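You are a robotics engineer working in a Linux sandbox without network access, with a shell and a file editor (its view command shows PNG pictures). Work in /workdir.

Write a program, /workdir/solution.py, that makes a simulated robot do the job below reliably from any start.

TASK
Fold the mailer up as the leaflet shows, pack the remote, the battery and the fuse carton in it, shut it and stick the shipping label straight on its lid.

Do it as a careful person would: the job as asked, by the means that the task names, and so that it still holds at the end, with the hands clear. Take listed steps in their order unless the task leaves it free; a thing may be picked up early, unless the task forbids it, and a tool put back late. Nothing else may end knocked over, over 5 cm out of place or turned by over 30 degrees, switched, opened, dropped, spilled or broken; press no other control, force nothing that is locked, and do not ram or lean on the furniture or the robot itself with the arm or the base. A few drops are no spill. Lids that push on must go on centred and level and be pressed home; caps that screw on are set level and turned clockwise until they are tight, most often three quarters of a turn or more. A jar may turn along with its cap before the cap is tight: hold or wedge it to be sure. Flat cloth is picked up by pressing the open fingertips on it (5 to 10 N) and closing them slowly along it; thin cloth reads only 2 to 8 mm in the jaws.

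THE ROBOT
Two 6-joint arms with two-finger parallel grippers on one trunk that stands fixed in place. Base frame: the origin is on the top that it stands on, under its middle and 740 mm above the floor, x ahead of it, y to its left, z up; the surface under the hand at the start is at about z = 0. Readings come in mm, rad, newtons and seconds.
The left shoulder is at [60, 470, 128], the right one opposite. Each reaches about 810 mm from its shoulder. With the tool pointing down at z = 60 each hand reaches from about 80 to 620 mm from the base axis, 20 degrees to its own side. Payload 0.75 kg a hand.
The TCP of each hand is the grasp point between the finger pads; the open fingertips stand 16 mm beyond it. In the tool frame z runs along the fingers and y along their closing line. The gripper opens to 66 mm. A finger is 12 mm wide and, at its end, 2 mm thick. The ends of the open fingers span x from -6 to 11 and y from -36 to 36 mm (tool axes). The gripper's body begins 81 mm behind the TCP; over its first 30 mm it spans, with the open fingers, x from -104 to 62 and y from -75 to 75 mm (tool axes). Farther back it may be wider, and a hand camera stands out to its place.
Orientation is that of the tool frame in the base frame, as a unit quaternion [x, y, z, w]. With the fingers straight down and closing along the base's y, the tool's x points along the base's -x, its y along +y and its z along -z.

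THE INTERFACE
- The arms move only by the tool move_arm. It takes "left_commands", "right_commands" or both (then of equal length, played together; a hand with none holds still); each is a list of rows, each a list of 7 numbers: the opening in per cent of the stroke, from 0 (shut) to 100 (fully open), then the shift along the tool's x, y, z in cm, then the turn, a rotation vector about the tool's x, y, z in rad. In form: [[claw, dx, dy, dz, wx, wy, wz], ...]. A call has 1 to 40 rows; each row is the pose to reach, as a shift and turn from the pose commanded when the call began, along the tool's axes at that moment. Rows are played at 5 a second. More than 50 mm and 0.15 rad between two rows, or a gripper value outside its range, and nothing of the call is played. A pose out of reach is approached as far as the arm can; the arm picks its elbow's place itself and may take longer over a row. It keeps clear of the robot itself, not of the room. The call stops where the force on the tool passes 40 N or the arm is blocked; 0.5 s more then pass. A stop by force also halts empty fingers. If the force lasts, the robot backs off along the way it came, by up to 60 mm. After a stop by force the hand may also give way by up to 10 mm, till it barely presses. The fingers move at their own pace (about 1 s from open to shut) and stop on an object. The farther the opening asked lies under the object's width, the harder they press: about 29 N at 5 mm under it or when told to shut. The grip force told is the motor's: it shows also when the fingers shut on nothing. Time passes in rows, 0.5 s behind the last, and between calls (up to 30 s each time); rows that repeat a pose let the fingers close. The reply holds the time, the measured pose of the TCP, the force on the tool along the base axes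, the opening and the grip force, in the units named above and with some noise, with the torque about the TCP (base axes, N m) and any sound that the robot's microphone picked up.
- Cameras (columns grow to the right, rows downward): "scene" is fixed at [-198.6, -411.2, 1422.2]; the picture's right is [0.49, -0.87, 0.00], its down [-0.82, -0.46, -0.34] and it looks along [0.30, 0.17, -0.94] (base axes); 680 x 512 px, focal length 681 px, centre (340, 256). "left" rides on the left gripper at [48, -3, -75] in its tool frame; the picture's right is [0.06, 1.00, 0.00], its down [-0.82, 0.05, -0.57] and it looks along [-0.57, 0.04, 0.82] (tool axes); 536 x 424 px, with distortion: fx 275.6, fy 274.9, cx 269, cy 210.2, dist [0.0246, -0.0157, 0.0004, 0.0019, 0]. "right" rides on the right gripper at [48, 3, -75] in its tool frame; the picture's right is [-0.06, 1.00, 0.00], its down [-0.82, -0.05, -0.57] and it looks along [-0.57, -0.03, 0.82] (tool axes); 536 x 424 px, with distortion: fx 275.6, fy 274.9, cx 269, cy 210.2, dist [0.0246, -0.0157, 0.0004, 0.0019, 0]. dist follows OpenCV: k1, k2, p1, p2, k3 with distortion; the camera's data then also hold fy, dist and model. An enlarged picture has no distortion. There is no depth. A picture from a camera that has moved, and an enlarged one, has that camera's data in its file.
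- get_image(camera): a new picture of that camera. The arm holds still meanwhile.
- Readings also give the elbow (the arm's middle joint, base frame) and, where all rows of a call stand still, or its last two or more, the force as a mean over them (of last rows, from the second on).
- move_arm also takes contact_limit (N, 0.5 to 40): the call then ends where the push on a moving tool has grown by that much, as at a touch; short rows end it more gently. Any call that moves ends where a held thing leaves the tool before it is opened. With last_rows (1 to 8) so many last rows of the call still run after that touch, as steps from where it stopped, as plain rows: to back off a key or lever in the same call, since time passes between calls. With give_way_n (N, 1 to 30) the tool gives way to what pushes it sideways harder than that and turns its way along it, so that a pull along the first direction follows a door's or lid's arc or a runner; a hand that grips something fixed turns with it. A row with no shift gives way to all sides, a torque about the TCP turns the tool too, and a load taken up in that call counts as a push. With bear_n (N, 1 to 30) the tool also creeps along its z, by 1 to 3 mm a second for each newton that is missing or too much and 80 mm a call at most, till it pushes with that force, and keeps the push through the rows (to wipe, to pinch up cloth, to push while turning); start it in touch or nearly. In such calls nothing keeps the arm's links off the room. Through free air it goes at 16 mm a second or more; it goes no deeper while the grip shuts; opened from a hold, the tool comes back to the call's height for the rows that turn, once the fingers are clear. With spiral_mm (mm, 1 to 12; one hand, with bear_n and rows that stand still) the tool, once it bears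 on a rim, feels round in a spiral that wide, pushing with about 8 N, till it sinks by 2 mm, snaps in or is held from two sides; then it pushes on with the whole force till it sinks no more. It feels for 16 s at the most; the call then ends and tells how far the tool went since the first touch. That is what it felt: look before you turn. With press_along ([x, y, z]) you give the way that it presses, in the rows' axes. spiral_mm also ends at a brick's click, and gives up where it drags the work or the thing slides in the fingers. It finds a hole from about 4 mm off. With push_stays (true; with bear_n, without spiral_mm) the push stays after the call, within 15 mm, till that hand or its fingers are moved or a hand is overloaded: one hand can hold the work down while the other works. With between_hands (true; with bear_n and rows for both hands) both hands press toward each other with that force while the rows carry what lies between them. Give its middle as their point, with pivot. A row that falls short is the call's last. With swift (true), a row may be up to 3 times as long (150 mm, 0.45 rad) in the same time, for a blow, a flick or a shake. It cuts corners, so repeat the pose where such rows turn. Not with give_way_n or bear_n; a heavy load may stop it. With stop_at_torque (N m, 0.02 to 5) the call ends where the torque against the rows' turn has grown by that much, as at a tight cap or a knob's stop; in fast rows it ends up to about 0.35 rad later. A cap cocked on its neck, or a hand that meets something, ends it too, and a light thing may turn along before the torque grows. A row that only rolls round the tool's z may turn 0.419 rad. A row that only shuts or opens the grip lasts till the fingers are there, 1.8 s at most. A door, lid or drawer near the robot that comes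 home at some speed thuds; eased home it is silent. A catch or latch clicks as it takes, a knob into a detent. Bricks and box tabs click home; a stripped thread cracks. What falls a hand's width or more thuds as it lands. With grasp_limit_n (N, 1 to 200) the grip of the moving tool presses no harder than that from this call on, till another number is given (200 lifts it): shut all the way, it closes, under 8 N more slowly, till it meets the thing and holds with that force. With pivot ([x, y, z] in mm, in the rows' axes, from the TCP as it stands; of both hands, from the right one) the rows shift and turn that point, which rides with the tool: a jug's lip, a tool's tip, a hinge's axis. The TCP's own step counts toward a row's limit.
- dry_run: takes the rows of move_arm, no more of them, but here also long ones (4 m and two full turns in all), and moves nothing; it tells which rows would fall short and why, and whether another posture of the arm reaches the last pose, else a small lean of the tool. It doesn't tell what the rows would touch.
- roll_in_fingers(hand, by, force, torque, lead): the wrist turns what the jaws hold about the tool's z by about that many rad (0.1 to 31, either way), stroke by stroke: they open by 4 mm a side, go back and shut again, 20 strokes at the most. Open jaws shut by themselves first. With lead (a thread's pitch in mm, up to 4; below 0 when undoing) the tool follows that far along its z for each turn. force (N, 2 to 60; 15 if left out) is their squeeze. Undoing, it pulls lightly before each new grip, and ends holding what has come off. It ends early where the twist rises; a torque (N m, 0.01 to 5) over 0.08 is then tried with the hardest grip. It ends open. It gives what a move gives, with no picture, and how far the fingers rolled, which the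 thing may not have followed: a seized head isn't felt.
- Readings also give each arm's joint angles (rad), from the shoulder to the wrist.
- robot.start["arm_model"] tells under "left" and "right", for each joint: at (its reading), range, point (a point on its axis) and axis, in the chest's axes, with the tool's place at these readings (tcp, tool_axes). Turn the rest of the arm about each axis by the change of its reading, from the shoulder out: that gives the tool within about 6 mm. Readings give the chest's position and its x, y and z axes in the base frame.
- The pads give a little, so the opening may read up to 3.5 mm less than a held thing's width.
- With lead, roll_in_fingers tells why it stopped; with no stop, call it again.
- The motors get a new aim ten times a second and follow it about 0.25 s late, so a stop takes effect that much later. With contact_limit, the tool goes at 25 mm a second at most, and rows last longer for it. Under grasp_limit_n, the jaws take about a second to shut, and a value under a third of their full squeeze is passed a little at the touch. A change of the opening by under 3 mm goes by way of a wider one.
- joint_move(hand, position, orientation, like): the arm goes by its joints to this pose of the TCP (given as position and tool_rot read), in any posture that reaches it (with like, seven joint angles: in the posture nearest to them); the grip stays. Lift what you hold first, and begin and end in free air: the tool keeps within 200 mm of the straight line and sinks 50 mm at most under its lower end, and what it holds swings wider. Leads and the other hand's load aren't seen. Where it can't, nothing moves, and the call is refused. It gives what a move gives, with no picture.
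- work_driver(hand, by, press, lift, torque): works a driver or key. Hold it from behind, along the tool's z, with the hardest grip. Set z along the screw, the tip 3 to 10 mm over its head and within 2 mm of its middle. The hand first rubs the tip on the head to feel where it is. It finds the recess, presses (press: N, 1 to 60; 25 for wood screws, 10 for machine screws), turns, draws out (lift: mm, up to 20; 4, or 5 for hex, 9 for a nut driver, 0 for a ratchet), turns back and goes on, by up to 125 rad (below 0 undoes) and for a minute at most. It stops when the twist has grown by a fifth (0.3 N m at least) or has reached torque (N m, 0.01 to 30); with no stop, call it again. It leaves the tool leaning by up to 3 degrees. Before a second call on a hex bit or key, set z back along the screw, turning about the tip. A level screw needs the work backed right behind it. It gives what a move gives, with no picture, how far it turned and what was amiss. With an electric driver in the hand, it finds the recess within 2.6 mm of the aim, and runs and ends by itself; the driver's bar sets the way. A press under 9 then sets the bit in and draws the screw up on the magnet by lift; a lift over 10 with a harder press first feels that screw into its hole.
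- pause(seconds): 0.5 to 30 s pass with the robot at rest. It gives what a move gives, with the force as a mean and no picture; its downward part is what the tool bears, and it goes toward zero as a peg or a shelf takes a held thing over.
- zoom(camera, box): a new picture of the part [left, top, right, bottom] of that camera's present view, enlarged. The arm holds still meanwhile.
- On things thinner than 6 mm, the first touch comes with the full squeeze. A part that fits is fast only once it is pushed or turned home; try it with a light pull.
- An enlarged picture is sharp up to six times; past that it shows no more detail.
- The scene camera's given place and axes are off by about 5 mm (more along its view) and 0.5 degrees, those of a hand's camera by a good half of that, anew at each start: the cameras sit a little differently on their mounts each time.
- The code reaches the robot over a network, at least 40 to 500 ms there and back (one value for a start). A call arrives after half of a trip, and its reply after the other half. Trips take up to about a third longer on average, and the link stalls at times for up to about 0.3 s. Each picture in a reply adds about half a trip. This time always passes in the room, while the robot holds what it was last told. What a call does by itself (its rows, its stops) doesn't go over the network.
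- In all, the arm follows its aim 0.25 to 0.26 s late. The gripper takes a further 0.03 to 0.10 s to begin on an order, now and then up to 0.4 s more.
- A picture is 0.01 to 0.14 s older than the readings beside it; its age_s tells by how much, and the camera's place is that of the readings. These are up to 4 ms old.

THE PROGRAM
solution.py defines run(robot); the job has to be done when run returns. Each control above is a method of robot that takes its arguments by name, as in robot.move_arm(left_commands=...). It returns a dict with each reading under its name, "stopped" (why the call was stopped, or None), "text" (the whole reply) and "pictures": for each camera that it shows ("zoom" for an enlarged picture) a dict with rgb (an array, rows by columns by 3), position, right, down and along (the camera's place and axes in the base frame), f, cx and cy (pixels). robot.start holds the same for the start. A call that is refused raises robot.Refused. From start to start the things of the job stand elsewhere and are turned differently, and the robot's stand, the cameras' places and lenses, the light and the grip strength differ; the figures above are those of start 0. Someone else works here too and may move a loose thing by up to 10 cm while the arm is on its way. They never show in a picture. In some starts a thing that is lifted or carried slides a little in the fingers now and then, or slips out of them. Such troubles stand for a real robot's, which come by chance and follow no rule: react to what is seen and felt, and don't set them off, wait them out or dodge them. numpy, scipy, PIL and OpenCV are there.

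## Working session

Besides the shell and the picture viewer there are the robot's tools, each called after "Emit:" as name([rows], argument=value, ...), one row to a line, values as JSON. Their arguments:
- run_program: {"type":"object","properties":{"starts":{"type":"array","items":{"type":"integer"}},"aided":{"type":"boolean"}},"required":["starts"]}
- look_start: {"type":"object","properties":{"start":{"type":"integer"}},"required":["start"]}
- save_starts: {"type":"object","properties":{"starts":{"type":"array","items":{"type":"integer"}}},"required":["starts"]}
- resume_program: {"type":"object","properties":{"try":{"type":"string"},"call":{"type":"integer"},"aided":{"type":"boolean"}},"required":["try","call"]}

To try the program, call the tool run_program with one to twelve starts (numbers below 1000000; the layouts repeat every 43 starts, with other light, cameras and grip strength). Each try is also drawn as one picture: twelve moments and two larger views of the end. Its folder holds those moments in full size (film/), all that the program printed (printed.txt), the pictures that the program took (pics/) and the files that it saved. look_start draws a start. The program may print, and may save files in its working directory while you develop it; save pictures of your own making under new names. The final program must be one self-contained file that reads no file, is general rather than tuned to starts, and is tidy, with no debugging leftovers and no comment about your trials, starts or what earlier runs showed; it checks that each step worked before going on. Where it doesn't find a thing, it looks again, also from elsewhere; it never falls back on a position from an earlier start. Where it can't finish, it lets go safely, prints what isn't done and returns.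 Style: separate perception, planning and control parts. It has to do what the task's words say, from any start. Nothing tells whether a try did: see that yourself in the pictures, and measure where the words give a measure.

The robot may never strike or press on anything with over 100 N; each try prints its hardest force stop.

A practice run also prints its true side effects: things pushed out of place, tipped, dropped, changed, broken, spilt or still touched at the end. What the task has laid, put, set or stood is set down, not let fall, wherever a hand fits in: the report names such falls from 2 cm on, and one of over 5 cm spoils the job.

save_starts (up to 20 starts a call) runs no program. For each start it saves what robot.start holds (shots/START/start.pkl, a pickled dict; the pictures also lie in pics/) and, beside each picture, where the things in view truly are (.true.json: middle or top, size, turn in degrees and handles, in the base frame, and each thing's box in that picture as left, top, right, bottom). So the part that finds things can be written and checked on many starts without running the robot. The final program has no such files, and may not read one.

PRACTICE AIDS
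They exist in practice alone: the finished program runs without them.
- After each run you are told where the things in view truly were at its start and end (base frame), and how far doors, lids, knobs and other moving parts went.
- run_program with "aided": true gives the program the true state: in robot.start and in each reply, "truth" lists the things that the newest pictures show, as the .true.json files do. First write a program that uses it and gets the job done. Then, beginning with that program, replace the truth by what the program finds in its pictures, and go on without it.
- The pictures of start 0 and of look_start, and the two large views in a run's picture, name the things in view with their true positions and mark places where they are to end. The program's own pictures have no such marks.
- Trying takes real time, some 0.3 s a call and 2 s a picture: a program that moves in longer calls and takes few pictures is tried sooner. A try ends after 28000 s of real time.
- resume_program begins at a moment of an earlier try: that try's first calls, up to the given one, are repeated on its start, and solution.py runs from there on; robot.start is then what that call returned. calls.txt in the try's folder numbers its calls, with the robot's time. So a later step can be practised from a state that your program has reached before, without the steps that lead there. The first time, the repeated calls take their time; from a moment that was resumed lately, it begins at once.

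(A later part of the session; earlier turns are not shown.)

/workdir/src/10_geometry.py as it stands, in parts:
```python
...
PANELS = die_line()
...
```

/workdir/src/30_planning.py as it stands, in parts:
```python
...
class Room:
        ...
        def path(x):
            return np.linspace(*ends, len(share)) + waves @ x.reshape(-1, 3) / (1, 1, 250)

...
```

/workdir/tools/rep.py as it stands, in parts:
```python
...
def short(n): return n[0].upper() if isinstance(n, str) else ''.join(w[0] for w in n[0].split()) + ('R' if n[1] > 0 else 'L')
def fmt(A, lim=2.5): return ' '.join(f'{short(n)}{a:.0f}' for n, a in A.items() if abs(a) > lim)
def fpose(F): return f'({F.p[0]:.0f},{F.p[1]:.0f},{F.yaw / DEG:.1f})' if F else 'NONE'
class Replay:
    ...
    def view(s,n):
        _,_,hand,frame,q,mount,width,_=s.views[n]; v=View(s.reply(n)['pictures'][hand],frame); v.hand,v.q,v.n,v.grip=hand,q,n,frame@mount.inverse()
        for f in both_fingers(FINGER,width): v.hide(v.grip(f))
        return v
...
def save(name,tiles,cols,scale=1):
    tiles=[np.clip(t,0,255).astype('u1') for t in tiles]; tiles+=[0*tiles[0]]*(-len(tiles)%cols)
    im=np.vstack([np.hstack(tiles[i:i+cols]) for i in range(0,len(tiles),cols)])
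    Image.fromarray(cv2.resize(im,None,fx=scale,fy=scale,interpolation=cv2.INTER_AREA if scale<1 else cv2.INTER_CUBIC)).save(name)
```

```bash
cd /workdir && cat src/50_job.py exp/dev2.py mk.sh
```

```text
# ======================================================================
# The job: look, do the next step, look whether it worked
# ======================================================================
class Job:
    TRIES = 4

    def __init__(self, robot):
        self.rig, self.tries, self.rounds = Rig(robot), Counter(), []
        self.mailer = self.label = self.fixed = None
        self.items = {}

    def count(self, *what, most=TRIES):
        self.tries[what] += 1
        if self.tries[what] > most:
            raise CannotGoOn('this kept failing: ' + ' '.join(what).replace('_', ' '))

    @property
    def room(self):
        return furnish(self.fixed, self.items, self.label)

    def go_home(self):
        self.rig.move({hand: [HOME.on_side_of(hand).placed(self.station)] for hand in HANDS}, FAST, 0.73, by_joints=True)

    @property
    def station(self):
        """The frame nearest to the mailer's in which both hands have room to stand by."""
        here = pose_of(self.mailer.frame)
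        poses = np.r_[[here], STATIONS] if abs(wrap(here[2] - BEST_STATION[2])) < 0.7 else STATIONS
        slack = self.fixed.slack({hand: [HOME.on_side_of(hand)] for hand in HANDS}, poses)
        return on_table(*poses[np.argmin(np.linalg.norm((poses - here)[:, :2], axis=1) + np.abs(poses[:, 2] - BEST_STATION[2])
                                         + 50 * np.maximum(-5 - slack, 0))])

    # ---- Looking
    def look_from(self, ways, frame):
        views = []
        for w in ways:
            self.rig.move({hand: [w.on_side_of(hand).placed(frame)] for hand in HANDS}, FAST, learn=0.4 * (w is not HOME))
            views += [self.rig.look(hand) for hand in HANDS]
        return views

    def calibrate(self, views):
        """Learns the arms' errors from views of the flat mailer, and with them its exact place."""
        rig = self.rig
        self.rounds.append([])
        for _ in range(2):
            found = [(view, locate_camera(view, self.mailer.frame)) for view in views]
            self.rounds[-1] = [(view.hand, view.q, *place) for view, place in found if place]
            models, shift = fit_arms(self.rounds, {hand: rig[hand].mount for hand in HANDS})
            self.mailer = Mailer(shift @ self.mailer.frame)
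            for hand, arm in rig.arms.items():
                arm.model, arm.aim = models[hand], Way(models[hand].frame(arm.wanted), arm.aim.opening)
            for view in views:
                view.frame = rig[view.hand].camera(view.q)
            if len(self.rounds[-1]) > 0.8 * len(views):
                break

    def survey(self):
        """Finds the mailer, the items, the label and the free table."""
        rig, middle = self.rig, on_table(*BEST_STATION)
        views, overviews = [], []
        for w in SURVEY:
            views += self.look_from([w], middle)
            if w in (SURVEY[0], SURVEY[-1]):
                overviews.append(rig.overview())
        for hand, arm in rig.arms.items():
            arm.mount = fit_mount([view for view in views if view.hand == hand], arm.mount, STROKE)
        for view in views:
            rig.hide_fingers(view)
        blank = next(filter(None, map(find_blank, overviews + [rig.scene] + views)), None)
        if blank is None:
            raise CannotGoOn('the mailer is not to be seen')
        self.mailer = Mailer(blank)
        self.calibrate(views)
        located = next(filter(None, (locate_camera(view, self.mailer.frame, 0.15) for view in overviews)), None)
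        for view in overviews + [rig.scene] if located else ():
            view.frame = located[0]
        views += overviews
        found = {name: self.search(name, views) for name in (*ITEMS, 'label')}
        self.label, self.items = found.pop('label'), found
        self.fixed = fixtures(clear_table(views + [rig.scene]), self.mailer, self.items, self.label)

    def search(self, name, views):
        """A thing's rough frame; more views from elsewhere are added till it shows."""
        for w in [None, *WIDE_SURVEY, SURVEY[0], SURVEY[-1]]:
            if w:
                self.go_home()
                views += self.look_from([w], on_table(*BEST_STATION)) + [self.rig.overview()]
            frame = search_thing(views, name)
            if frame:
                return frame
        raise CannotGoOn(f'the {name} is not to be seen')

    def look_closely(self, hand, name, rough, height, camera):
        """A thing's exact frame, or None, from a hand's camera over where it was last seen."""
        viewpoint = best_viewpoint(with_mailer(self.room, self.mailer), hand, rough.p, height, camera)
        if np.linalg.norm(viewpoint.frame.p - self.rig[hand].frame.p) > 200:
            self.rig.swing(hand, near_shoulder(hand, viewpoint, 220))
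        self.rig.swing(hand, viewpoint)
        return find_thing(self.rig.look(hand), name)

    def withdraw(self, hand):
        aim = self.rig[hand].aim
        self.rig.move({hand: [aim.but(max(110 - aim.frame.p[2], 0)), near_shoulder(hand, aim, 220)]}, FAST)
        self.go_home()

    def observe(self, expected):
        """Sees from both hands where the mailer stands and how far its creases are folded."""
        before, self.mailer = self.mailer, expected
        if any(np.linalg.norm(self.rig[hand].aim.frame.p - HOME.on_side_of(hand).placed(self.station).frame.p) > 30 for hand in HANDS):
            self.go_home()
        self.mailer = fit_mailer([self.rig.look(hand) for hand in HANDS], expected, before)

    # ---- Items
    def pick_up(self, name):
        """Grips an item and lifts it a little. Gives the hand, the item's frame on the table and the hand's lean."""
        rig, height = self.rig, 170
        while True:
            self.count('pick up', name, most=14)
            last = self.items[name]
            hand, frame, lean = best_item_grip(with_mailer(self.room, self.mailer), name, last)
            seen = self.look_closely(hand, name, frame, height, frame.yaw / DEG + 90)
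            if seen is None:
                if height == 170:
                    self.withdraw(hand)
                    self.items[name] = self.search(name, [rig.overview()])
                    self.go_home()
                height = 170
                continue
            self.items[name] = seen
            if height == 170 or np.linalg.norm(seen.p - last.p) > 15:
                height = 85
                continue
            frame = on_table(*seen.p[:2], frame.yaw + wrap(2 * (seen.yaw - frame.yaw)) / 2)
            grip, width = item_grip(lean).placed(frame), ITEMS[name][0]
            rig.swing(hand, grip.but(35), learn=0.4)
            rig.move({hand: [grip]}, speed=60)
            rig.move({hand: [grip.but(opening=width - 5)]})
            rig.move({hand: [grip.but(32, width - 5)]}, speed=100)
            if self.holds(hand, name):
                return hand, frame, lean
            rig.move({hand: [grip.but(2, width - 5)] + [grip.but(2)] * 3 + [grip.but(60)]}, speed=100)
            height = 170

    def holds(self, hand, name):
        return -4.2 < self.rig[hand].width - ITEMS[name][0] < 3

    def clear_items(self, wanted):
        """Sets aside the items that lie where these points have to go."""
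        for name in self.items:
            if self.room.only(name).gaps(wanted).min() < 14:
                hand, frame, lean = self.pick_up(name)
                place = parking_place(with_mailer(self.room, self.mailer), name, hand, frame, lean, wanted[wanted[:, 2] < 35])
                grip = item_grip(lean).but(opening=ITEMS[name][0] - 5).placed(place)
                self.rig.move({hand: [grip.but(30)]})
                self.rig.move({hand: [grip.but(0.5)]}, speed=60)
                self.rig.move({hand: [grip.but(0.5, STROKE)]})
                self.items[name] = place
                self.withdraw(hand)

    def pack(self):
        rig, fixed = self.rig, self.room.without(*ITEMS)
        self.slide_to(best_station(fixed, last_steps(fixed, self.mailer, self.items, self.label)))
        while self.items:
            name = next(iter(self.items))
            self.count('pack', name)
            hand, _, lean = self.pick_up(name)
            way_in, put = packing_ways(name, hand, lean)
            way_in, put = [w.placed(self.mailer.frame) for w in way_in], put.placed(self.mailer.frame)
            rig.move({hand: [near_shoulder(hand, rig[hand].aim, 110)]})
            rig.swing(hand, way_in[0])
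            if self.holds(hand, name):
                rig.move({hand: way_in[1:-1]}, learn=0.3)
                self.note(hand)
                rig.move({hand: way_in[-1:]}, speed=90, learn=0.3)
                rig.move({hand: [put]}, speed=40)
                if self.holds(hand, name):
                    del self.items[name]
                rig.move({hand: [put.but(opening=put.opening + 11)]})
                rig.move({hand: [w.but(opening=put.opening + 11) for w in way_in[::-1]]}, FAST)
            self.observe(self.mailer)

    def note(self, hand):
        pass

    # ---- Folding
    def slide_to(self, goal):
        """Moves the mailer to a pose, after the items that are in its way or in that of the coming steps."""
        while np.linalg.norm(wrap((pose_of(self.mailer.frame) - goal) / (1000, 1000, 1)) * (1000, 1000, 150)) > 12:
            self.count('slide the mailer', most=14)
            mailer, flat = self.mailer, self.mailer.angles['front'] < WALL_STILL_UP
            path = slide_path(self.room, mailer, goal)
            fixed = self.room.without(*ITEMS)
            end, moves = cage(fixed, path) if flat else tow(fixed, mailer, path)
            if end < 1:
                return
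            later = [carried(swept(choices[0]), goal[None])[0] for choices, _ in coming_steps(mailer, 7 * flat)]
            self.clear_items(np.concatenate([*carried(mailer.points(), path), *(swept(ways) for ways, _ in moves), *later]))
            self.rig.perform(moves)
            self.observe(mailer.changed(on_table(*path[end])))

    def set_up(self):
        """Brings the flat mailer to where both arms can work on it, and calibrates them there."""
        self.go_home()
        self.slide_to(best_station(self.room.without(*ITEMS), coming_steps(self.mailer)))
        pose = pose_of(self.station)[None]
        ways = [w for w in CLOSE_SURVEY if w is HOME or self.room.slack({hand: [w.on_side_of(hand)] for hand in HANDS}, pose)[0] > 0]
        self.calibrate(self.look_from(ways, self.station))

    def best_plan(self, pose):
        fixed = self.room.without(*ITEMS)
        return max(((fixed.slack(plan.ways(), pose[None])[0], plan) for plan in next_plans(self.mailer)), key=lambda pair: pair[0])

    def do_step(self, step):
        slack, plan = self.best_plan(pose_of(self.mailer.frame))
        if slack < 0 and step is not press_lid and self.mailer.angles['lid'] < 30:
            goal = best_station(self.room.without(*ITEMS), coming_steps(self.mailer))
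            if self.best_plan(goal)[0] > slack + 5:
                self.slide_to(goal)
                slack, plan = self.best_plan(pose_of(self.mailer.frame))
        self.count(step.__name__, plan.hand)
        self.clear_items(self.mailer.frame(swept(plan.ways())))
        clicks = self.rig.clicks
        try:
            self.rig.perform(plan.moves, self.mailer.frame)
        except Blocked:
            self.rig.let_go()
        self.observe(self.mailer.changed(None, plan.result))
        if step is not roll_side or self.side_is_shut(plan.hand, self.rig.clicks > clicks):
            self.mailer.done |= plan.done

    def side_is_shut(self, hand, clicked):
        angles = as_seen_by(hand, self.mailer.angles)
        return angles[OUTER] > 80 and angles[RIM] + angles[INNER] > (150 if clicked else 168)

    def fold(self):
        while (step := next_step(self.mailer)[0]) not in (crease_lid, tuck_in, press_lid, None):
            self.do_step(step)

    def shut(self):
        while step := next_step(self.mailer)[0]:
            self.do_step(step)

    # ---- The label
    def stick(self):
        rig, refused = self.rig, []
        while True:
            self.count('take the label', most=6)
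            hand = min(HANDS, key=lambda hand: np.linalg.norm(self.label.p - SHOULDER[hand]))
            seen = self.look_closely(hand, 'label', self.label, 100, -90 * SIDE[hand])
            if seen is None:
                self.withdraw(hand)
                self.label = self.search('label', [rig.overview()])
                continue
            self.label = seen
            options = [option for option in label_options(self.room, seen, self.mailer) if option[1:3] not in refused]
            if not options:
                raise CannotGoOn('no hand can get at the label')
            if options[0][1] != hand:
                self.withdraw(hand)
            _, hand, grip, turns = options[0]
            near, pinch, off = ([w.placed(seen) for w in ways] for ways in peel_label(*grip))
            rig.swing(hand, near_shoulder(hand, near[0], 240))
            rig.move({hand: near}, learn=0.4)
            if np.linalg.norm(rig[hand].frame.p - near[-1].frame.p) < 7:
                break
            refused.append((hand, grip))
            rig.move({hand: near[:1]})
            self.withdraw(hand)
        self.note(hand)
        rig.move({hand: pinch}, speed=35)
        rig.move({hand: off}, speed=40)
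        plan = label_plan(self.mailer, hand, grip, turns)
        rig.move({hand: [off[-1].but(50)]})
        rig.swing(hand, plan.ways()[hand][0].but(30).placed(self.mailer.frame))
        self.note(OTHER[hand])
        rig.perform(plan.moves, self.mailer.frame)
        self.observe(self.mailer)


def run(robot):
    job = Job(robot)
    stages = [(job.survey, 'finding the things'), (job.set_up, 'placing the mailer'), (job.fold, 'folding the mailer'),
              (job.pack, 'packing the items'), (job.shut, 'shutting the lid'), (job.stick, 'sticking the label on')]
    for i, (stage, _) in enumerate(stages):
        try:
            stage()
        except (CannotGoOn, Blocked, robot.Refused) as reason:
            print(f'Stopped: {reason}. Not done: {", ".join(name for _, name in stages[i:])}.')
            job.rig.let_go()
            return


# ---------------- development only ----------------
import pickle, os, sys, time, types, traceback
np.set_printoptions(precision=1, suppress=True, linewidth=200)
TRUE_NAMES = {'front': 'front wall', 'back': 'back wall', 'lid': 'lid', 'tuck': 'tuck flap'}
for _s, _w in ((1, 'right'), (-1, 'left')):
    for _k, _n in (('outer', 'outer wall'), ('rim', 'wall top'), ('inner', 'inner wall'), ('back ear', 'back ear'), ('front ear', 'front ear'), ('wing', 'lid wing')):
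        TRUE_NAMES[_k, _s] = f'{_w} {_n}'
def short(n): return n[0].upper() if isinstance(n, str) else ''.join(w[0] for w in n[0].split()) + ('R' if n[1] > 0 else 'L')
def fmt(A, lim=2.5): return ' '.join(f'{short(n)}{a:.0f}' for n, a in A.items() if abs(a) > lim)
def fpose(F): return f'({F.p[0]:.0f},{F.p[1]:.0f},{F.yaw / DEG:.1f})'
def start_no(): return int(re.search(r'start(\d+)', os.getcwd())[1])
def true_angles(T): return {n: T['mailer ' + w]['now'] for n, w in TRUE_NAMES.items() if 'mailer ' + w in T}
def true_pose(T, A):
    P, Q = [], []
    for n, w in TRUE_NAMES.items():
        if 'mailer ' + w in T:
            u, v = PANELS[n][1]
            if not isinstance(n, str): v = {'back ear': 95, 'front ear': -95, 'wing': 186}.get(n[0], 0)
            P.append(panel_frame(n, A)((u, v, 1.5))[:2]); Q.append(T['mailer ' + w]['pivot'][:2])
    if 'mailer' in T:
        t = T['mailer']; F = on_table(*t['centre'][:2], t['yaw'] * DEG)
        for u in (-60, 60): P.append((u, 0)); Q.append(F((u, 0, 0))[:2])
    if len(P) < 2: return None
    P, Q = np.array(P) @ (1, 1j), np.array(Q) @ (1, 1j)
    a = np.angle(((Q - Q.mean()) * (P - P.mean()).conj()).sum()); c = Q.mean() - P.mean() * np.exp(1j * a)
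    return on_table(c.real, c.imag, a)
class Spy:
    def __init__(s, robot):
        s._r, s.start, s.Refused, s.n, s.log, s.t = robot, robot.start, robot.Refused, 0, [], 0
        s.T, s.fresh, s.G = {}, {}, None; s.keep('start', {}, robot.start)
    def keep(s, name, k, r):
        new = {t['name']: t for t in r.get('truth') or []}
        if name == 'move_arm': s.fresh = {}
        s.T.update(new); s.fresh.update(new); s.t = r.get('time_s', s.t); s.last = r if 'left_force' in r else s.last
        pics = {c: {a: b for a, b in p.items() if a != 'rgb'} for c, p in r['pictures'].items()} if name in ('start', 'get_image', 'zoom') else {}
        s.log.append((s.n, name, k if name != 'move_arm' else None, {**{a: r[a] for a in r if a != 'pictures'}, 'pictures': pics}))
    def __getattr__(s, name):
        def f(**k):
            r = getattr(s._r, name)(**k); s.n += 1; s.keep(name, k, r)
            if name in ('move_arm', 'pause'):
                extra = [l[:150] for l in r['text'].split('\n') if l and not l.startswith(('left_', 'right_', 'chest', 'time_s', 'left joints', 'right joints', 'stops so far'))]
                if extra: say('   >>', s.n, extra)
            return r
        return f
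def say(*a):
    print(*a, file=OUT, flush=True); print(*a, file=MOVES, flush=True)
def caller():
    f = sys._getframe(2)
    while f.f_code.co_name in ('hold', 'leave', 'swing'): f = f.f_back
    return f'{f.f_code.co_name}:{f.f_lineno}'
TAGS, DATA = {}, []
_go, _move, _perform, _look, _real_fit = Plan.go, Rig.move, Rig.perform, Rig.look, fit_mailer
def go(p, *a, **k): _go(p, *a, **k); TAGS[id(p.moves[-1][1])] = (p.moves[-1], caller())
def move(rig, ways, *a, tag=None, **k):
    tag = tag or caller()
    try: _move(rig, ways, *a, **k)
    finally:
        M = JOB.mailer.frame if JOB.mailer else Frame(); o = f'#{SPY.n} {SPY.t:.0f}s {tag}'
        for h in ways:
            arm = rig[h]; o += f' {h[0]}{M.local(arm.frame.p).round().astype(int)} e{(M.R.T @ (arm.frame.p - arm.aim.frame.p))} F{(M.R.T @ SPY.last[h + "_force"]).round().astype(int)} w{arm.width:.0f}'
        t = SPY.fresh.get('mailer')
        print(re.sub(r'\[ ', '[', re.sub(' +', ' ', o)), '|', f"{t['centre']} {t['yaw']:.0f} t{t['tilt']}".replace('.0', '') if t else '', fmt(true_angles(SPY.fresh)), file=MOVES, flush=True)
def perform(rig, moves, frame=Frame()):
    for ways, how in moves:
        rig.move({h: [w.placed(frame) for w in some] for h, some in ways.items()}, tag=TAGS.get(id(how), (0, 'slide'))[1], **how)
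def look(rig, hand):
    v = _look(rig, hand); v.n = SPY.n
    DATA.append(('view', SPY.n, hand, v.frame, v.q, rig[hand].mount, rig[hand].width, caller())); return v
Plan.go, Rig.move, Rig.perform, Rig.look = go, move, perform, look
def full_truth(guess):
    for n, w in TRUE_NAMES.items():
        if SPY.T and 'mailer ' + w not in SPY.fresh and abs(guess.angles[n]) > 1:
            x, y = JOB.rig.scene.project((guess.frame @ panel_frame(n, guess.angles))(PANEL_RIMS[n].mean(0)))
            try: SPY.zoom(camera='scene', box=[int(x - 30), int(y - 30), int(x + 30), int(y + 30)])
            except SPY.Refused: pass
    A = {**guess.angles, **true_angles(SPY.fresh)}; F = true_pose(SPY.fresh, A)
    return guess.changed(SPY.G @ F, A) if F and SPY.G else None
def fit_mailer(views, expected, before):
    true = full_truth(expected); t = time.process_time()
    got = true if USE_TRUTH else _real_fit(views, expected, before)
    DATA.append(('mailer', [v.n for v in views], *(m and m.changed() for m in (expected, before, true, got)), set(true_angles(SPY.fresh))))
    o = f'  #{SPY.n} {SPY.t:.0f}s {fpose(got.frame)} d{fpose(expected.frame.inverse() @ got.frame)} ' + fmt({n: a for n, a in got.angles.items() if max(abs(a - before.angles[n]), abs(a - expected.angles[n])) > 2.5}, -1)
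    if true and not USE_TRUTH: o += f' ERR{fpose(true.frame.inverse() @ got.frame)} ' + fmt({n: a - true.angles[n] for n, a in got.angles.items()}, 3.5) + f' cpu{time.process_time() - t:.0f}'
    say(o); return got
def off_truth(name, F):
    t = SPY.T.get('shipping label' if name == 'label' else name)
    if F is None: return 'NONE'
    if not t or not SPY.G: return fpose(F)
    D = (SPY.G @ on_table(*t['centre'][:2], t['yaw'] * DEG)).inverse() @ F
    return 'err' + fpose(on_table(*D.p[:2], D.yaw if name == 'label' else wrap(2 * D.yaw) / 2))
def wrap_call(owner, name, after=None, before=None):
    f = getattr(owner, name) if owner else globals()[name]
    def g(*a, **k):
        if before: before(*a)
        r = f(*a, **k)
        if after: after(r, *a)
        return r
    setattr(owner, name, g) if owner else globals().__setitem__(name, g)
def gauge(r, job, views):
    F = true_pose(SPY.fresh, {})
    if F: SPY.G = job.mailer.frame @ F.inverse()
    say('calib', len(job.rounds[-1]), '/', len(views), fpose(job.mailer.frame), 'gauge', F and fpose(F.inverse() @ job.mailer.frame))
def checkpoint(tag):
    robot, JOB.rig.robot = JOB.rig.robot, None
    os.makedirs('ck', exist_ok=True); d = {k: v for k, v in JOB.__dict__.items() if not callable(v) or k == 'label'}; d['rig'] = {k: v for k, v in JOB.rig.__dict__.items() if k != 'scene'}
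    if not os.path.exists('ck/fixed.pkl'):
        sc = View.__new__(View); sc.__dict__.update({k: v for k, v in JOB.rig.scene.__dict__.items() if k in ('focal', 'centre', 'dist', 'frame', 'free')})
        pickle.dump((JOB.fixed, sc), open('ck/fixed.pkl', 'wb'))
    del d['fixed']; pickle.dump((d, SPY.G, SPY.T), open(f'ck/{SPY.n}.pkl', 'wb')); JOB.rig.robot = robot
    say(f'@{SPY.n} {tag}')
def in_box():
    F = true_pose(SPY.T, {**JOB.mailer.angles, **true_angles(SPY.T)}) if JOB.mailer else None
    return ' '.join(f"{k[:3]}{F.local(t['centre']).round()} {wrap(t['yaw'] * DEG - F.yaw) / DEG:.0f} t{t.get('tilt')}" for k, t in SPY.T.items() if k in (*ITEMS, 'shipping label')).replace('.', '') if F else ''
wrap_call(Job, 'calibrate', gauge)
wrap_call(Job, 'survey', lambda r, j: say('survey', *(n[:3] + ' ' + off_truth(n, F) for n, F in {**j.items, 'label': j.label}.items())))
wrap_call(Job, 'do_step', before=lambda j, step: checkpoint(step.__name__))
wrap_call(Job, 'slide_to', before=lambda j, goal: say('  slide to', goal * (1, 1, 1 / DEG)))
wrap_call(Job, 'count', before=lambda j, *w: w[-1] in HANDS and say('  by', w[-1], f'slack {j.best_plan(pose_of(j.mailer.frame))[0]:.0f}'))
for _n in ('set_up', 'pack', 'stick'): wrap_call(Job, _n, (lambda r, j: say('  ', in_box())) if _n != 'set_up' else None, lambda j, n=_n: checkpoint(n))
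wrap_call(None, 'find_thing', lambda r, v, n: say(f'  #{SPY.n} saw', n, off_truth(n, r)))
wrap_call(None, 'parking_place', lambda r, room, n, *a: say('  park', n, fpose(r)))
wrap_call(None, 'label_options', lambda r, *a: say('  label', r and (round(r[0][0]), r[0][1:])))
_run, _Job = run, Job
def run(robot):
    global SPY, JOB, OUT, MOVES, Job, VARIANT
    mod = sys.modules['sol'] = types.ModuleType('sol')
    for n, c in list(globals().items()):
        if isinstance(c, type) and c.__module__ in (Spy.__module__, 'sol') and c is not Spy: c.__module__ = 'sol'; setattr(mod, c.__name__, c)
    SPY, OUT, MOVES, t0, VARIANT = Spy(robot), open('out.txt', 'w'), open('moves.txt', 'w'), time.time(), start_no()
    if RESUME:
        d, SPY.G, SPY.T = pickle.load(open(f'/workdir/runs/{RESUME[0]}/ck/{RESUME[1]}.pkl', 'rb')); SPY.n = RESUME[1]
        JOB, rig = _Job.__new__(_Job), Rig.__new__(Rig); rig.__dict__.update(d['rig']); JOB.__dict__.update(d); JOB.rig, rig.robot = rig, SPY
        JOB.fixed, rig.scene = pickle.load(open(f'/workdir/runs/{RESUME[0]}/ck/fixed.pkl', 'rb')); JOB.tries.clear()
    else: JOB = _Job(SPY)
    for n in ('survey', 'set_up', 'fold', 'pack', 'shut', 'stick'):
        if n not in STAGES: setattr(JOB, n, lambda: None)
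    Job = lambda robot: JOB
    try: _run(SPY)
    except Exception: say(*[f'{f.name}:{f.lineno}' for f in traceback.extract_tb(sys.exc_info()[2])[-5:]], repr(sys.exc_info()[1])[:200]); print('CRASH')
    finally:
        Job = _Job
        say(f'END {SPY.t:.0f}s real {time.time() - t0:.0f}s', fmt(true_angles(SPY.T)))
        pickle.dump((SPY.log, DATA, SPY.G), open('log.pkl', 'wb')); print('\n' * 1990)
USE_TRUTH, RESUME, STAGES = True, None, 'survey set_up fold pack shut stick'
#!/bin/bash
cd /workdir; cat src/*.py "$@" > solution.py; python3 -m py_compile solution.py; date
```

```bash
cd /workdir && cat tools/rep.py tools/dry.py tools/mv.sh tools/out.sh tools/devtest.py; ls runs/033_start2 runs/033_start2/pics | head -80
```

```text
"""offline replay helpers"""
import sys,os,pickle,glob,json,time,types,numpy as np
from PIL import Image
sol=types.ModuleType('sol'); sys.modules['sol']=sol
exec(compile(''.join(open(f).read() for f in sorted(glob.glob('/workdir/src/*.py'))),'/workdir/solution.py','exec'),sol.__dict__)
globals().update({k:v for k,v in sol.__dict__.items() if not k.startswith('__')})
np.set_printoptions(precision=1,suppress=True,linewidth=200)
def short(n): return n[0].upper() if isinstance(n, str) else ''.join(w[0] for w in n[0].split()) + ('R' if n[1] > 0 else 'L')
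def fmt(A, lim=2.5): return ' '.join(f'{short(n)}{a:.0f}' for n, a in A.items() if abs(a) > lim)
def fpose(F): return f'({F.p[0]:.0f},{F.p[1]:.0f},{F.yaw / DEG:.1f})' if F else 'NONE'
class Replay:
    class Refused(Exception): pass
    def __init__(s,d):
        s.d=d if '/' in d else '/workdir/runs/'+d; s.log,s.data,s.G=pickle.load(open(s.d+'/log.pkl','rb')); s.i=0; s.byn={e[0]:e for e in s.log}
        s.files={}
        for c in('left','right','zoom'):
            ns=[e[0] for e in s.log[1:] if c in e[3]['pictures']]; fs=sorted(glob.glob(f'{s.d}/pics/*_{c}.png'),key=lambda f:int(os.path.basename(f).split('_')[0]))
            s.files.update({(n,c):f for n,f in zip(ns[::-1],fs[::-1])})
        s.views={e[1]:e for e in s.data if e[0]=='view'}
    @property
    def start(s): return s.reply(0)
    def reply(s,n):
        r=dict(s.byn[n][3]); r['pictures']={c:{**p,'rgb':np.array(Image.open(s.files.get((n,c),f'{s.d}/pics/000_{c}.png')).convert('RGB'))} for c,p in r['pictures'].items()}; return r
    def next(s,name):
        s.i+=1; assert s.log[s.i][1]==name,(s.i,name,s.log[s.i][1]); return s.reply(s.log[s.i][0])
    def move_arm(s,**k): return s.next('move_arm')
    def get_image(s,**k): return s.next('get_image')
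    def zoom(s,**k): return s.next('zoom')
    def truth(s,n): return {t['name']:t for e in s.log if e[0]<=n for t in e[3].get('truth') or []}
    def view(s,n):
        _,_,hand,frame,q,mount,width,_=s.views[n]; v=View(s.reply(n)['pictures'][hand],frame); v.hand,v.q,v.n,v.grip=hand,q,n,frame@mount.inverse()
        for f in both_fingers(FINGER,width): v.hide(v.grip(f))
        return v
    def err(s,name,F,n):
        t=s.truth(n)['shipping label' if name=='label' else name]
        if F is None: return None
        D=(s.G@on_table(*t['centre'][:2],t['yaw']*DEG)).inverse()@F
        return on_table(*D.p[:2],D.yaw if name=='label' else wrap(2*D.yaw)/2)
def save(name,tiles,cols,scale=1):
    tiles=[np.clip(t,0,255).astype('u1') for t in tiles]; tiles+=[0*tiles[0]]*(-len(tiles)%cols)
    im=np.vstack([np.hstack(tiles[i:i+cols]) for i in range(0,len(tiles),cols)])
    Image.fromarray(cv2.resize(im,None,fx=scale,fy=scale,interpolation=cv2.INTER_AREA if scale<1 else cv2.INTER_CUBIC)).save(name)
"""plays src on a perfect robot with true things; reports moves, clearances and joint limits.  dry.py [-v] starts"""
import sys,os,pickle,time,glob,json,traceback,numpy as np
V='-v' in sys.argv
src=''.join(open(f).read() for f in sorted(glob.glob('/workdir/src/*.py'))); exec(compile(src,'solution.py','exec')); LINES=src.splitlines()
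np.set_printoptions(precision=0,suppress=True,linewidth=200)
def truth(n):
    T={}
    for f in sorted(glob.glob(f'/workdir/shots/{n}/pics/*.true.json')):
        d=json.load(open(f))
        for t in (d if isinstance(d,list) else d['things']): T[t['name']]=t
    return T
class Solid:
    def __init__(s,c,step=14): s.faces=np.unique(ConvexHull(c).equations.round(4),axis=0); s.points=wire(np.array(c,float),step)
    def gap(s,p): return (p@s.faces[:,:3].T+s.faces[:,3]).max(1).min()
GS=[Solid(g) for g in GRIPPER]; FS={s:Solid(FINGER*(1,s,1)) for s in(1,-1)}
PS={n:Solid([(u,v,z) for u,v in p[3] for z in(0,CARD)],8) for n,p in PANELS.items()}
def parts(w): return [(w.frame,s) for s in GS]+[(w.frame@Frame((0,s*w.opening/2,0)),f) for s,f in FS.items()]
def gapb(A,B):
    g=[]
    for a,b in((A,B),(B,A)):
        p=np.concatenate([f(s.points) for f,s in a]); g+=[s.gap(f.local(p)) for f,s in b]
    return min(g)
class Fake:
    class Refused(Exception): pass
    def __init__(s,n): s.start=pickle.load(open(f'/workdir/shots/{n}/start.pkl','rb')); s.t=0; s.n=0
    def move_arm(s,**k):
        s.t+=len(k['left_commands'])/5+.8; s.n+=1; r=dict(s.start); r['stopped']=None; r['text']='time_s'
        for h in HANDS:
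            a=job.rig[h]; F=forward(h,a.wanted); r[h+'_position']=F.p; r[h+'_tool_rot']=Rotation.from_matrix(F.R).as_quat(); r[h+'_width']=a.aim.opening+2
        return r
trace=[]; oc=Arm.command
def command(a,w): r=oc(a,w); trace.append((a.hand,w,a.wanted)); return r
Arm.command=command
om=Rig.move; moving=set()
def move(rig,ways,*a,**k):
    trace.clear(); om(rig,ways,*a,**k); o=''
    P={h:[(w,q) for hh,w,q in trace if hh==h] for h in HANDS}
    g=min([gapb(parts(a),parts(b)) for (a,_),(b,_) in list(zip(*P.values()))[::-2] if np.linalg.norm(a.frame.p-b.frame.p)<330]+[99])
    if g<(15 if V else 6): o+=f' HANDS {g:.0f}'
    for h in ways:
        Q=np.array([q for _,q in P[h]])
        for j in range(6):
            if Q[:,j].min()<[-3,-1.75,.3,-3,.17,-3][j] or Q[:,j].max()>JOINT_HIGH[j]+.03: o+=f' {h[0]}q{j} {Q[:,j].min():.2f}..{Q[:,j].max():.2f}'
        if len(Q)>1 and np.abs(np.diff(Q,axis=0)).max()>.6: o+=f' {h[0]}jump {np.abs(np.diff(Q,axis=0)).max():.2f}'
        pts=np.concatenate([w.points() for w,_ in P[h]])
        for n in('tall','bases','feeder'):
            g=ROOM.only(n).gaps(pts).min()
            if g<4 and not(n=='feeder' and stage=='stick'): o+=f' {h[0]}:{n} {g:.0f}'
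        m=job.mailer
        for n in PANELS:
            c=n; mv=False
            while c: mv|=c in moving; c=PANELS[c][0]
            fr=panel_frame(n,m.angles)
            if mv or np.allclose(fr.R,np.eye(3)) or (moving and not V): continue
            if PS[n].gap((m.frame@fr).local(pts))>25: continue
            g=min(gapb(parts(w),[(m.frame@fr,PS[n])]) for w,_ in P[h])
            if g<(3 if V else 0): o+=f' {h[0]}:{n} {g:.0f}'
    if o:
        f=[f for f in traceback.extract_stack() if f.filename=='solution.py'][-1]
        print('   !',WHERE[0] if f.name=='perform' else f.name+': '+LINES[f.lineno-1].strip()[:45],'->',o)
Rig.move=move; WHERE=['']; TAG={}
og=Plan.go
def go(p,*a,**k):
    og(p,*a,**k); f=sys._getframe(1)
    while f.f_code.co_name in('hold','leave'): f=f.f_back
    TAG[id(p.moves[-1][0])]=(p,f.f_code.co_name+': '+LINES[f.f_lineno-1].strip()[:50])
Plan.go=go; op=Rig.perform
def perform(rig,moves,frame=Frame()):
    for mv in moves:
        p,WHERE[0]=TAG.get(id(mv[0]),(None,'slide')); moving.clear()
        moving.update(['x']+[k for k,v in p.result.items() if abs(v-job.mailer.angles[k])>20] if p else ['floor']); op(rig,[mv],frame)
    moving.clear(); LOG.append(WHERE[0].split(':')[0][:9]+(f'({p.hand[0]}{job.room.slack(p.ways(),pose_of(job.mailer.frame)[None])[0]:.0f})' if p else ''))
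Rig.perform=perform
Rig.look=lambda *a:None; Job.calibrate=lambda *a:None
def find_thing(v,n): return job.label if n=='label' else job.items[n]
def spy(name,fmt):
    f=globals()[name]
    def g(*a):
        t=time.time(); r=f(*a); LOG.append(fmt(r,*a)+(f'[{time.time()-t:.1f}s]' if V else '')); return r
    globals()[name]=g
spy('best_station',lambda r,*a:f'STATION{r*(1,1,1/DEG)}'); spy('parking_place',lambda r,*a:f'PARK {a[1][:3]}{r.p[:2]}')
spy('label_options',lambda r,*a:f'LABEL {r[0][0]:.0f}{r[0][1:]}' if r else 'NOLABEL'); spy('cage',lambda r,ro,p:f'cage{r[0]}/{len(p)-1}')
spy('slide_path',lambda r,ro,m,g:f'path{ro.without(*ITEMS).gaps(carried(m.points(),r[2:])).min():.0f}')
for n in map(int,[a for a in sys.argv[1:] if a!='-v']):
    fake=Fake(n); job=Job(fake); T=truth(n); F=lambda k,z=0:on_table(*T[k]['centre'][:2],T[k]['yaw']*DEG,z); LOG=[]; TAG.clear()
    job.mailer=Mailer(F('mailer')); job.items={k:F(k) for k in ITEMS}; job.label=F('shipping label',75)
    g=map_grid(0); v=job.rig.scene; tab=clear_table([v])
    ys,xs=np.nonzero(cv2.morphologyEx(tab.astype('u1'),cv2.MORPH_OPEN,np.ones((5,5)))); clear=cv2.fillConvexPoly(np.zeros(MAP_SHAPE,'u1'),cv2.convexHull(np.c_[xs,ys].astype('i4')),1)>0
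    if n not in(5,37): clear|=(g[...,0]>-80)&(g[...,0]<690)&(abs(g[...,1])<560)
    if 'leaflet' in T: clear&=~map_area(F('leaflet')(rectangle(T['leaflet']['size'])))
    else:
        w=cv2.morphologyEx((v.from_above((v.brightness>105)&~v.table&~v.card,g)&((g[...,0]>440)|(g[...,0]<0))).astype('u1'),cv2.MORPH_CLOSE,np.ones((25,25)))>0; clear&=~w
    job.fixed=fixtures(clear,job.mailer,job.items,job.label); ROOM=job.room
    try:
        for stage in('set_up','fold','pack','shut','stick'): getattr(job,stage)()
    except CannotGoOn as e: LOG.append('FAIL '+str(e))
    print(n,' '.join(LOG).replace('.]',']').replace('. ',' '),f't={fake.t:.0f} calls={fake.n}',flush=True)
#!/bin/bash
# mv.sh run_start from to [parts regex]
awk -v a=$2 -v b=$3 '/^#/{n=substr($1,2)+0; if(n>=a&&n<=b)print}' /workdir/runs/$1/moves.txt | python3 -c "
import sys,re
for l in sys.stdin:
    a,b=l.split('|'); a=re.sub(r'-?\d+\.\d*',lambda m:str(round(float(m[0]))),a); a=re.sub(r' \d+s \w*:',' :',a).replace(' ]',']')
    print(a.strip(),'|',*re.findall(r'\[.*\] \S+',b.replace(',','')),*re.findall(r'\b(?:${4:-[a-zA-Z]+})-?\d+',b))"
#!/bin/bash
# out.sh [run] : condensed logs of a batch
cd /workdir; N=${1:-$(ls runs | tail -1 | cut -c1-3)}; for R in runs/${N}*; do echo "== $R"; cat $R/out.txt <(grep -v '^ *$' $R/printed.txt) | cut -c1-${W:-200} | tr -s ' ' | tr '\n' ';' | sed 's/;@/\n@/g'; echo; done; date
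"""runs the dev build against a replayed survey followed by a perfect fake robot, to catch crashes"""
import rep,sys,os,numpy as np
os.makedirs('/tmp/t_start22',exist_ok=True); os.chdir('/tmp/t_start22')
G={'__name__':'solution'}; exec(compile(open('/workdir/solution.py').read(),'/workdir/solution.py','exec'),G)
class R(rep.Replay):
    def next(s,name):
        if s.i+1<len(s.log): s.i+=1; return s.reply(s.i)
        r=dict(s.reply({'move_arm':14,'get_image':9,'zoom':4}[name])); r['pictures']={**r['pictures'],**s.reply(10)['pictures']}; J=G['JOB']
        for h in('left','right'):
            a=J.rig[h]; F=G['forward'](h,a.wanted); r[h+'_position']=F.p; r[h+'_tool_rot']=G['Rotation'].from_matrix(F.R).as_quat(); r[h+'_width']=a.aim.opening+2
        return r
ft=G['full_truth']; G['full_truth']=lambda m:(ft(m),m)[1]; G['USE_TRUTH']=True
G['search_thing_']=G['search_thing']
G['find_thing']=lambda v,n:G['JOB'].label if n=='label' else G['JOB'].items[n]
G['run'](R('032_start22'))
runs/033_start2:
calls.txt
ck
film
film.png
log.pkl
moves.txt
out.txt
pics
printed.txt
solution.py

runs/033_start2/pics:
000_left.json
000_left.png
000_right.json
000_right.png
000_scene.json
000_scene.png
002_left.json
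002_left.png
003_right.json
003_right.png
004_zoom.json
004_zoom.png
007_left.json
007_left.png
008_right.json
008_right.png
010_left.json
010_left.png
011_right.json
011_right.png
014_left.json
014_left.png
015_right.json
015_right.png
017_left.json
017_left.png
018_right.json
018_right.png
019_zoom.json
019_zoom.png
024_left.json
024_left.png
026_left.json
026_left.png
040_left.json
040_left.png
043_left.json
043_left.png
065_left.json
065_left.png
066_right.json
066_right.png
076_left.json
076_left.png
077_right.json
077_right.png
086_left.json
086_left.png
087_right.json
087_right.png
096_left.json
096_left.png
097_right.json
097_right.png
106_left.json
106_left.png
107_right.json
107_right.png
109_left.json
109_left.png
110_right.json
110_right.png
112_left.json
112_left.png
113_right.json
113_right.png
115_left.json
```

```bash
cd /workdir/tools && cat > /tmp/ls_m.py <<'E'
import sys; sys.path.insert(0,'/workdir/tools')
from rep import *
for d in sorted(glob.glob('/workdir/runs/033_*')):
    R=Replay(d); print(d)
    for e in R.data:
        if e[0]=='mailer':
            _,ns,exp,bef,true,got,fresh=e
            print('  ',ns,fpose(true.frame),fmt(true.angles),'| missing',' '.join(short(n) for n in PANELS if n not in fresh and n!='floor'))
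E
python3 /tmp/ls_m.py 2>&1 | cut -c1-170 | awk 'NR<=200' | grep -v '^$' | awk '{ if ($0 ~ /start/) c=0; c++; print }' | grep -E 'start|F[0-9]' | head -70; cat ../runs/033_start2/pics/106_left.json | head -c 600; ls ../runs/033_start2/pics | grep -c true
```

```text
/workdir/runs/033_start0
/workdir/runs/033_start13
   [51, 52] (293,72,-84.1) F84 feR-3 feL-3 | missing F B L T beR wR wL
   [72, 73] (294,74,-82.7) F84 B82 feR-3 feL-3 wL8 | missing F B L oR oL rL
   [88, 89] (295,67,-90.0) F71 B71 L4 feR-3 beL68 feL89 wL26 | missing F B oR feR oL rL
   [101, 102] (302,67,-90.1) F71 B71 L4 feR-3 beL80 feL89 wL54 | missing F B L T oR oL
   [126, 127] (290,118,-97.0) F71 B71 L4 feR-3 beL80 feL89 wL54 | missing F B L oR feR oL
   [144, 145] (292,121,-91.3) F71 B71 L4 beR70 feR85 wR40 beL80 feL89 wL54 | missing F B L oR oL
   [177, 178] (281,111,-93.0) F85 B86 L4 oR49 rR32 iR63 beR71 feR85 wR39 beL80 feL89 wL54 | missing F B L oL rL feL
   [202, 203] (264,87,-89.5) F85 B86 L3 oR26 rR33 iR62 beR70 feR85 wR39 beL80 feL89 wL52 | missing F B oL rL iL feL
   [226, 227] (241,54,-83.6) F85 B86 L3 oR28 rR34 iR62 beR70 feR85 wR39 beL80 feL89 wL52 | missing F B oL rL iL feL
   [250, 251] (224,23,-80.3) F85 B86 L3 oR26 rR34 iR62 beR70 feR85 wR39 beL80 feL89 wL52 | missing F B oL rL iL beL feL
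/workdir/runs/033_start15
   [80, 81] (300,22,-83.0) F84 feR-4 feL-4 | missing F B L T wR wL
   [101, 102] (303,24,-82.5) F84 B82 T-22 feR-4 feL-4 wL10 | missing F B L oR rR oL
   [117, 118] (304,18,-90.9) F71 B71 T-22 feR-4 beL67 feL90 wL27 | missing F B oR rR feR oL
   [130, 131] (309,13,-96.0) F71 B71 T-22 feR-4 beL76 feL90 wL43 | missing F B oR feR oL rL
   [147, 148] (320,17,-91.9) F71 B71 T-22 beR72 feR90 wR9 beL75 feL90 wL43 | missing F B L oR rR oL
   [180, 181] (323,9,-95.1) F85 B86 T-22 oR50 rR34 iR69 beR75 feR88 wR9 beL75 feL90 wL43 | missing F B L oL rL feL
   [205, 206] (329,-14,-102.9) F85 B86 L6 T-22 oR23 rR32 iR65 beR71 feR71 wR9 beL75 feL90 wL43 | missing F B oL rL beL feL
   [218, 219] (313,-3,-92.4) F85 B86 L6 T-22 oR23 rR32 iR65 beR71 feR72 wR9 beL75 feL90 wL43 | missing F B L oL rL feL
   [231, 232] (320,-6,-92.3) F85 B86 L6 T-22 oR23 rR32 iR65 beR71 feR72 wR9 beL75 feL90 wL43 | missing F B L oL rL feL
   [244, 245] (312,-4,-91.2) F85 B86 L6 T-22 oR23 rR32 iR65 beR71 feR72 wR9 beL75 feL90 wL43 | missing F B L oL rL feL
   [257, 258] (311,-4,-91.3) F85 B86 L6 T-22 oR23 rR32 iR65 beR71 feR72 wR9 beL75 feL90 wL43 | missing F B L oL rL feL
   [270, 271] (311,-3,-91.4) F85 B86 L6 T-22 oR24 rR32 iR65 beR71 feR72 wR9 beL75 feL90 wL43 | missing F B L oL rL feL
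   [295, 296] (276,-31,-84.0) F85 B86 L6 T-22 oR24 rR33 iR67 beR66 feR72 wR9 beL75 feL90 wL43 | missing F B oL rL iL feL
   [319, 320] (246,-63,-76.3) F85 B86 L6 T-22 oR23 rR33 iR67 beR66 feR88 wR9 beL75 feL90 wL43 | missing F B oL rL iL beL feL
   [366, 367] (205,-37,-91.6) F85 B86 L6 T-22 oR23 rR33 iR68 beR66 feR88 wR12 oL90 beL76 feL89 wL33 | missing F B L oR rR feR oL
   [394, 395] (169,-4,-107.6) F85 B86 L5 T-22 oR23 rR33 iR66 beR66 feR88 wR12 oL90 beL76 feL89 wL33 | missing F B oR rR feR oL
   [409, 410] (182,1,-109.3) F85 B86 L5 T-22 oR23 rR33 iR66 beR66 feR88 wR12 oL90 beL75 feL89 wL33 | missing F B oR rR feR oL feL
   [425, 426] (187,4,-109.5) F85 B86 L4 T-22 oR23 rR33 iR66 beR66 feR88 wR12 oL90 beL75 feL89 wL33 | missing F B oR rR feR oL feL
   [441, 442] (189,6,-109.7) F85 B86 L4 T-22 oR23 rR33 iR66 beR66 feR88 wR12 oL90 beL75 feL89 wL33 | missing F B oR rR feR oL feL
   [457, 458] (192,7,-109.8) F85 B86 L4 T-22 oR23 rR33 iR66 beR66 feR88 wR12 oL90 beL75 feL89 wL33 | missing F B oR rR feR oL feL
   [473, 474] (194,8,-110.0) F85 B86 L4 T-22 oR23 rR33 iR66 beR66 feR88 wR12 oL90 beL75 feL89 wL33 | missing F B oR rR feR oL feL
   [489, 490] (195,9,-110.0) F85 B86 L4 T-22 oR23 rR33 iR66 beR66 feR88 wR12 oL90 beL75 feL89 wL33 | missing F B oR rR feR oL feL
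/workdir/runs/033_start2
   [109, 110] (295,56,-83.0) F84 | missing F B L T wR wL
   [130, 131] (301,56,-82.4) F84 B82 T-15 wL10 | missing F B L oR oL rL
   [146, 147] (301,51,-89.9) F71 B71 T-15 beL71 feL90 wL35 | missing F B oR feR oL rL
   [162, 163] (311,55,-86.1) F71 B71 T-15 beR70 feR91 beL71 feL90 wL35 | missing F B L oR rR oL
   [196, 197] (320,55,-84.2) F85 B86 T-15 oR49 rR34 iR66 beR71 feR89 beL71 feL90 wL35 | missing F B L oL rL feL
   [222, 223] (349,21,-102.1) F85 B86 T-15 oR25 rR32 iR63 beR70 feR85 beL71 feL91 wL35 | missing F B oL rL iL beL
   [234, 235] (304,25,-90.3) F85 B86 T-15 oR25 rR32 iR63 beR70 feR85 beL71 feL90 wL35 | missing F B L oR feR oL
   [247, 248] (303,25,-90.2) F85 B86 T-15 oR25 rR32 iR63 beR70 feR85 beL71 feL90 wL35 | missing F B L oR feR oL
   [260, 261] (302,26,-90.5) F85 B86 T-15 oR25 rR32 iR63 beR70 feR85 beL71 feL90 wL35 | missing F B L oR feR oL
   [273, 274] (301,27,-90.5) F85 B86 T-15 oR25 rR32 iR63 beR70 feR85 beL71 feL90 wL35 | missing F B L oR feR oL
   [286, 287] (299,27,-90.6) F85 B86 T-15 oR25 rR32 iR63 beR70 feR85 beL71 feL90 wL35 | missing F B L oR feR oL
   [299, 300] (299,27,-90.7) F85 B86 T-15 oR25 rR32 iR63 beR70 feR85 beL71 feL90 wL35 | missing F B L oR feR oL
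   [312, 313] (299,27,-90.7) F85 B86 T-15 oR25 rR32 iR63 beR70 feR85 beL71 feL90 wL35 | missing F B L oR feR oL
   [325, 326] (299,27,-90.7) F85 B86 T-15 oR25 rR32 iR63 beR70 feR85 beL71 feL90 wL35 | missing F B L oR feR oL
   [338, 339] (299,27,-90.7) F85 B86 T-15 oR25 rR32 iR63 beR70 feR85 beL71 feL90 wL35 | missing F B L oR feR oL
/workdir/runs/033_start22
   [54, 55] (256,59,-96.8) F84 feR-6 feL-6 | missing F B L T wR wL
   [75, 76] (262,58,-96.8) F84 B82 T-17 feR-6 feL-6 wL11 | missing F B L oR oL rL
   [91, 92] (263,54,-103.8) F71 B71 T-16 feR-6 beL69 feL90 wL29 | missing F B oR feR oL rL
   [104, 105] (264,54,-104.1) F71 B71 T-16 feR-6 beL86 feL90 wL62 | missing F B L oR feR oL
   [131, 132] (255,59,-90.6) F71 B71 T-16 feR-6 beL86 feL90 wL61 | missing F B L oR rR oL
   [148, 149] (264,63,-84.9) F71 B71 T-16 beR70 feR89 wR21 beL86 feL90 wL61 | missing F B L oR rR oL
   [161, 162] (264,64,-85.2) F71 B71 T-16 beR83 feR89 wR21 beL86 feL90 wL61 | missing F B L T oR oL
   [196, 197] (260,114,-65.9) F85 B86 T-16 beR83 feR70 wR21 oL90 beL84 feL90 wL61 | missing F B oR rR beR oL
   [222, 223] (267,133,-74.7) F85 B86 T-16 beR81 feR70 wR21 oL90 beL84 feL90 wL61 | missing F B L oR feR oL
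   [257, 258] (278,127,-67.2) F85 B86 T-16 oR90 beR83 feR89 wR21 oL90 beL79 feL90 wL61 | missing F B L oR oL feL
   [284, 285] (293,135,-75.3) F85 B86 T-16 oR90 beR79 feR89 wR21 oL90 beL79 feL90 wL61 | missing F B L oR feR oL
   [311, 312] (316,135,-81.4) F85 B86 T-16 oR90 beR79 feR89 wR21 oL90 beL79 feL84 wL61 | missing F B L T oR oL
   [325, 326] (296,127,-83.4) F63 B64 T-16 oR90 beR79 feR89 wR21 beL79 feL84 wL61 | missing oR rR iR beR feR rL iL
   [350, 351] (302,-8,-89.2) F63 B64 T-16 oR90 beR79 feR89 wR21 beL79 feL84 wL61 | missing F B L T oR rR oL
   [376, 377] (326,-17,-83.9) F85 B86 T-16 oR90 rR82 beR79 feR86 wR21 beL86 feL84 wL56 | missing F B L oR rR oL rL
   [402, 403] (346,-24,-83.2) F85 B86 T-16 oR90 rR82 beR79 feR90 wR21 beL86 feL88 wL56 | missing F B L oR rR feR oL
   [438, 439] (357,-19,-77.9) F85 B86 T-16 oR90 rR82 beR83 feR76 wR21 oL90 rL82 beL86 feL88 wL56 | missing F B L oR rR oL rL
/workdir/runs/033_start39
{"position": [312.0, 349.3, 334.6], "right": [0.998, 0.0439, 0.0444], "down": [0.0, -0.7109, 0.7033], "along": [0.0625, -0.7019, -0.7096], "f": 275.6, "cx": 269.0, "cy": 210.2, "fy": 274.9, "dist": [0.0246, -0.0157, 0.0004, 0.0019, 0], "model": "radial", "age_s": 0.125}0
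```

```bash
cd /workdir/tools && cat > /tmp/v1.py <<'E'
import sys; sys.path.insert(0,'/workdir/tools')
from rep import *
R=Replay('033_start2')
save('/tmp/a.png',[R.view(n).rgb*1.3 for n in (130,131,162,163,196,197)],2,1.3)
for n in (129,130,131,195,196,197): print(n,R.byn[n][1],[t['name'][7:] for t in R.byn[n][3]['truth']], list(R.byn[n][3]['pictures']))
print(R.byn[196][3]['truth'][:3])
E
python3 /tmp/v1.py
```

```text
129 move_arm ['', '', 'inside', '', 'rton', 'g label', 'left lid wing', 'right lid wing', 'tuck flap', 'right back ear', 'left back ear', 'right inner wall', 'left inner wall', 'right front ear', 'right wall top', 'left front ear'] []
130 get_image ['', '', 'inside', '', 'rton', 'g label', 'left lid wing', 'right lid wing', 'tuck flap', 'right back ear', 'left back ear', 'right inner wall', 'left inner wall', 'right front ear', 'right wall top', 'left front ear'] ['left']
131 get_image ['', '', 'inside', '', 'rton', 'g label', 'left lid wing', 'right lid wing', 'tuck flap', 'right back ear', 'left back ear', 'right inner wall', 'left inner wall', 'right front ear', 'right wall top', 'left front ear'] ['right']
195 move_arm ['', '', 'inside', '', 'rton', 'g label', 'left lid wing', 'right lid wing', 'right inner wall', 'right wall top', 'left back ear', 'tuck flap', 'right outer wall', 'right back ear', 'left inner wall', 'right front ear'] []
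196 get_image ['', '', 'inside', '', 'rton', 'g label', 'left lid wing', 'right lid wing', 'right inner wall', 'right wall top', 'left back ear', 'tuck flap', 'right outer wall', 'right back ear', 'left inner wall', 'right front ear'] ['left']
197 get_image ['', '', 'inside', '', 'rton', 'g label', 'left lid wing', 'right lid wing', 'right inner wall', 'right wall top', 'left back ear', 'tuck flap', 'right outer wall', 'right back ear', 'left inner wall', 'right front ear'] ['right']
[{'name': 'mailer', 'centre': [312.0, 55.0, 2.0], 'size': [196.0, 118.0, 3.0], 'yaw': -83.0, 'tilt': 0, 'foot_top_z': [0.0, 3.0]}, {'name': 'remote', 'centre': [74.0, 259.0, 8.0], 'size': [48.0, 100.0, 16.0], 'yaw': 138.0, 'tilt': 0, 'foot_top_z': [0.0, 17.0]}, {'name': 'mailer inside', 'top': [316.0, 55.0, 3.0], 'size': [152.0, 91.0], 'yaw': -83.0}]
```

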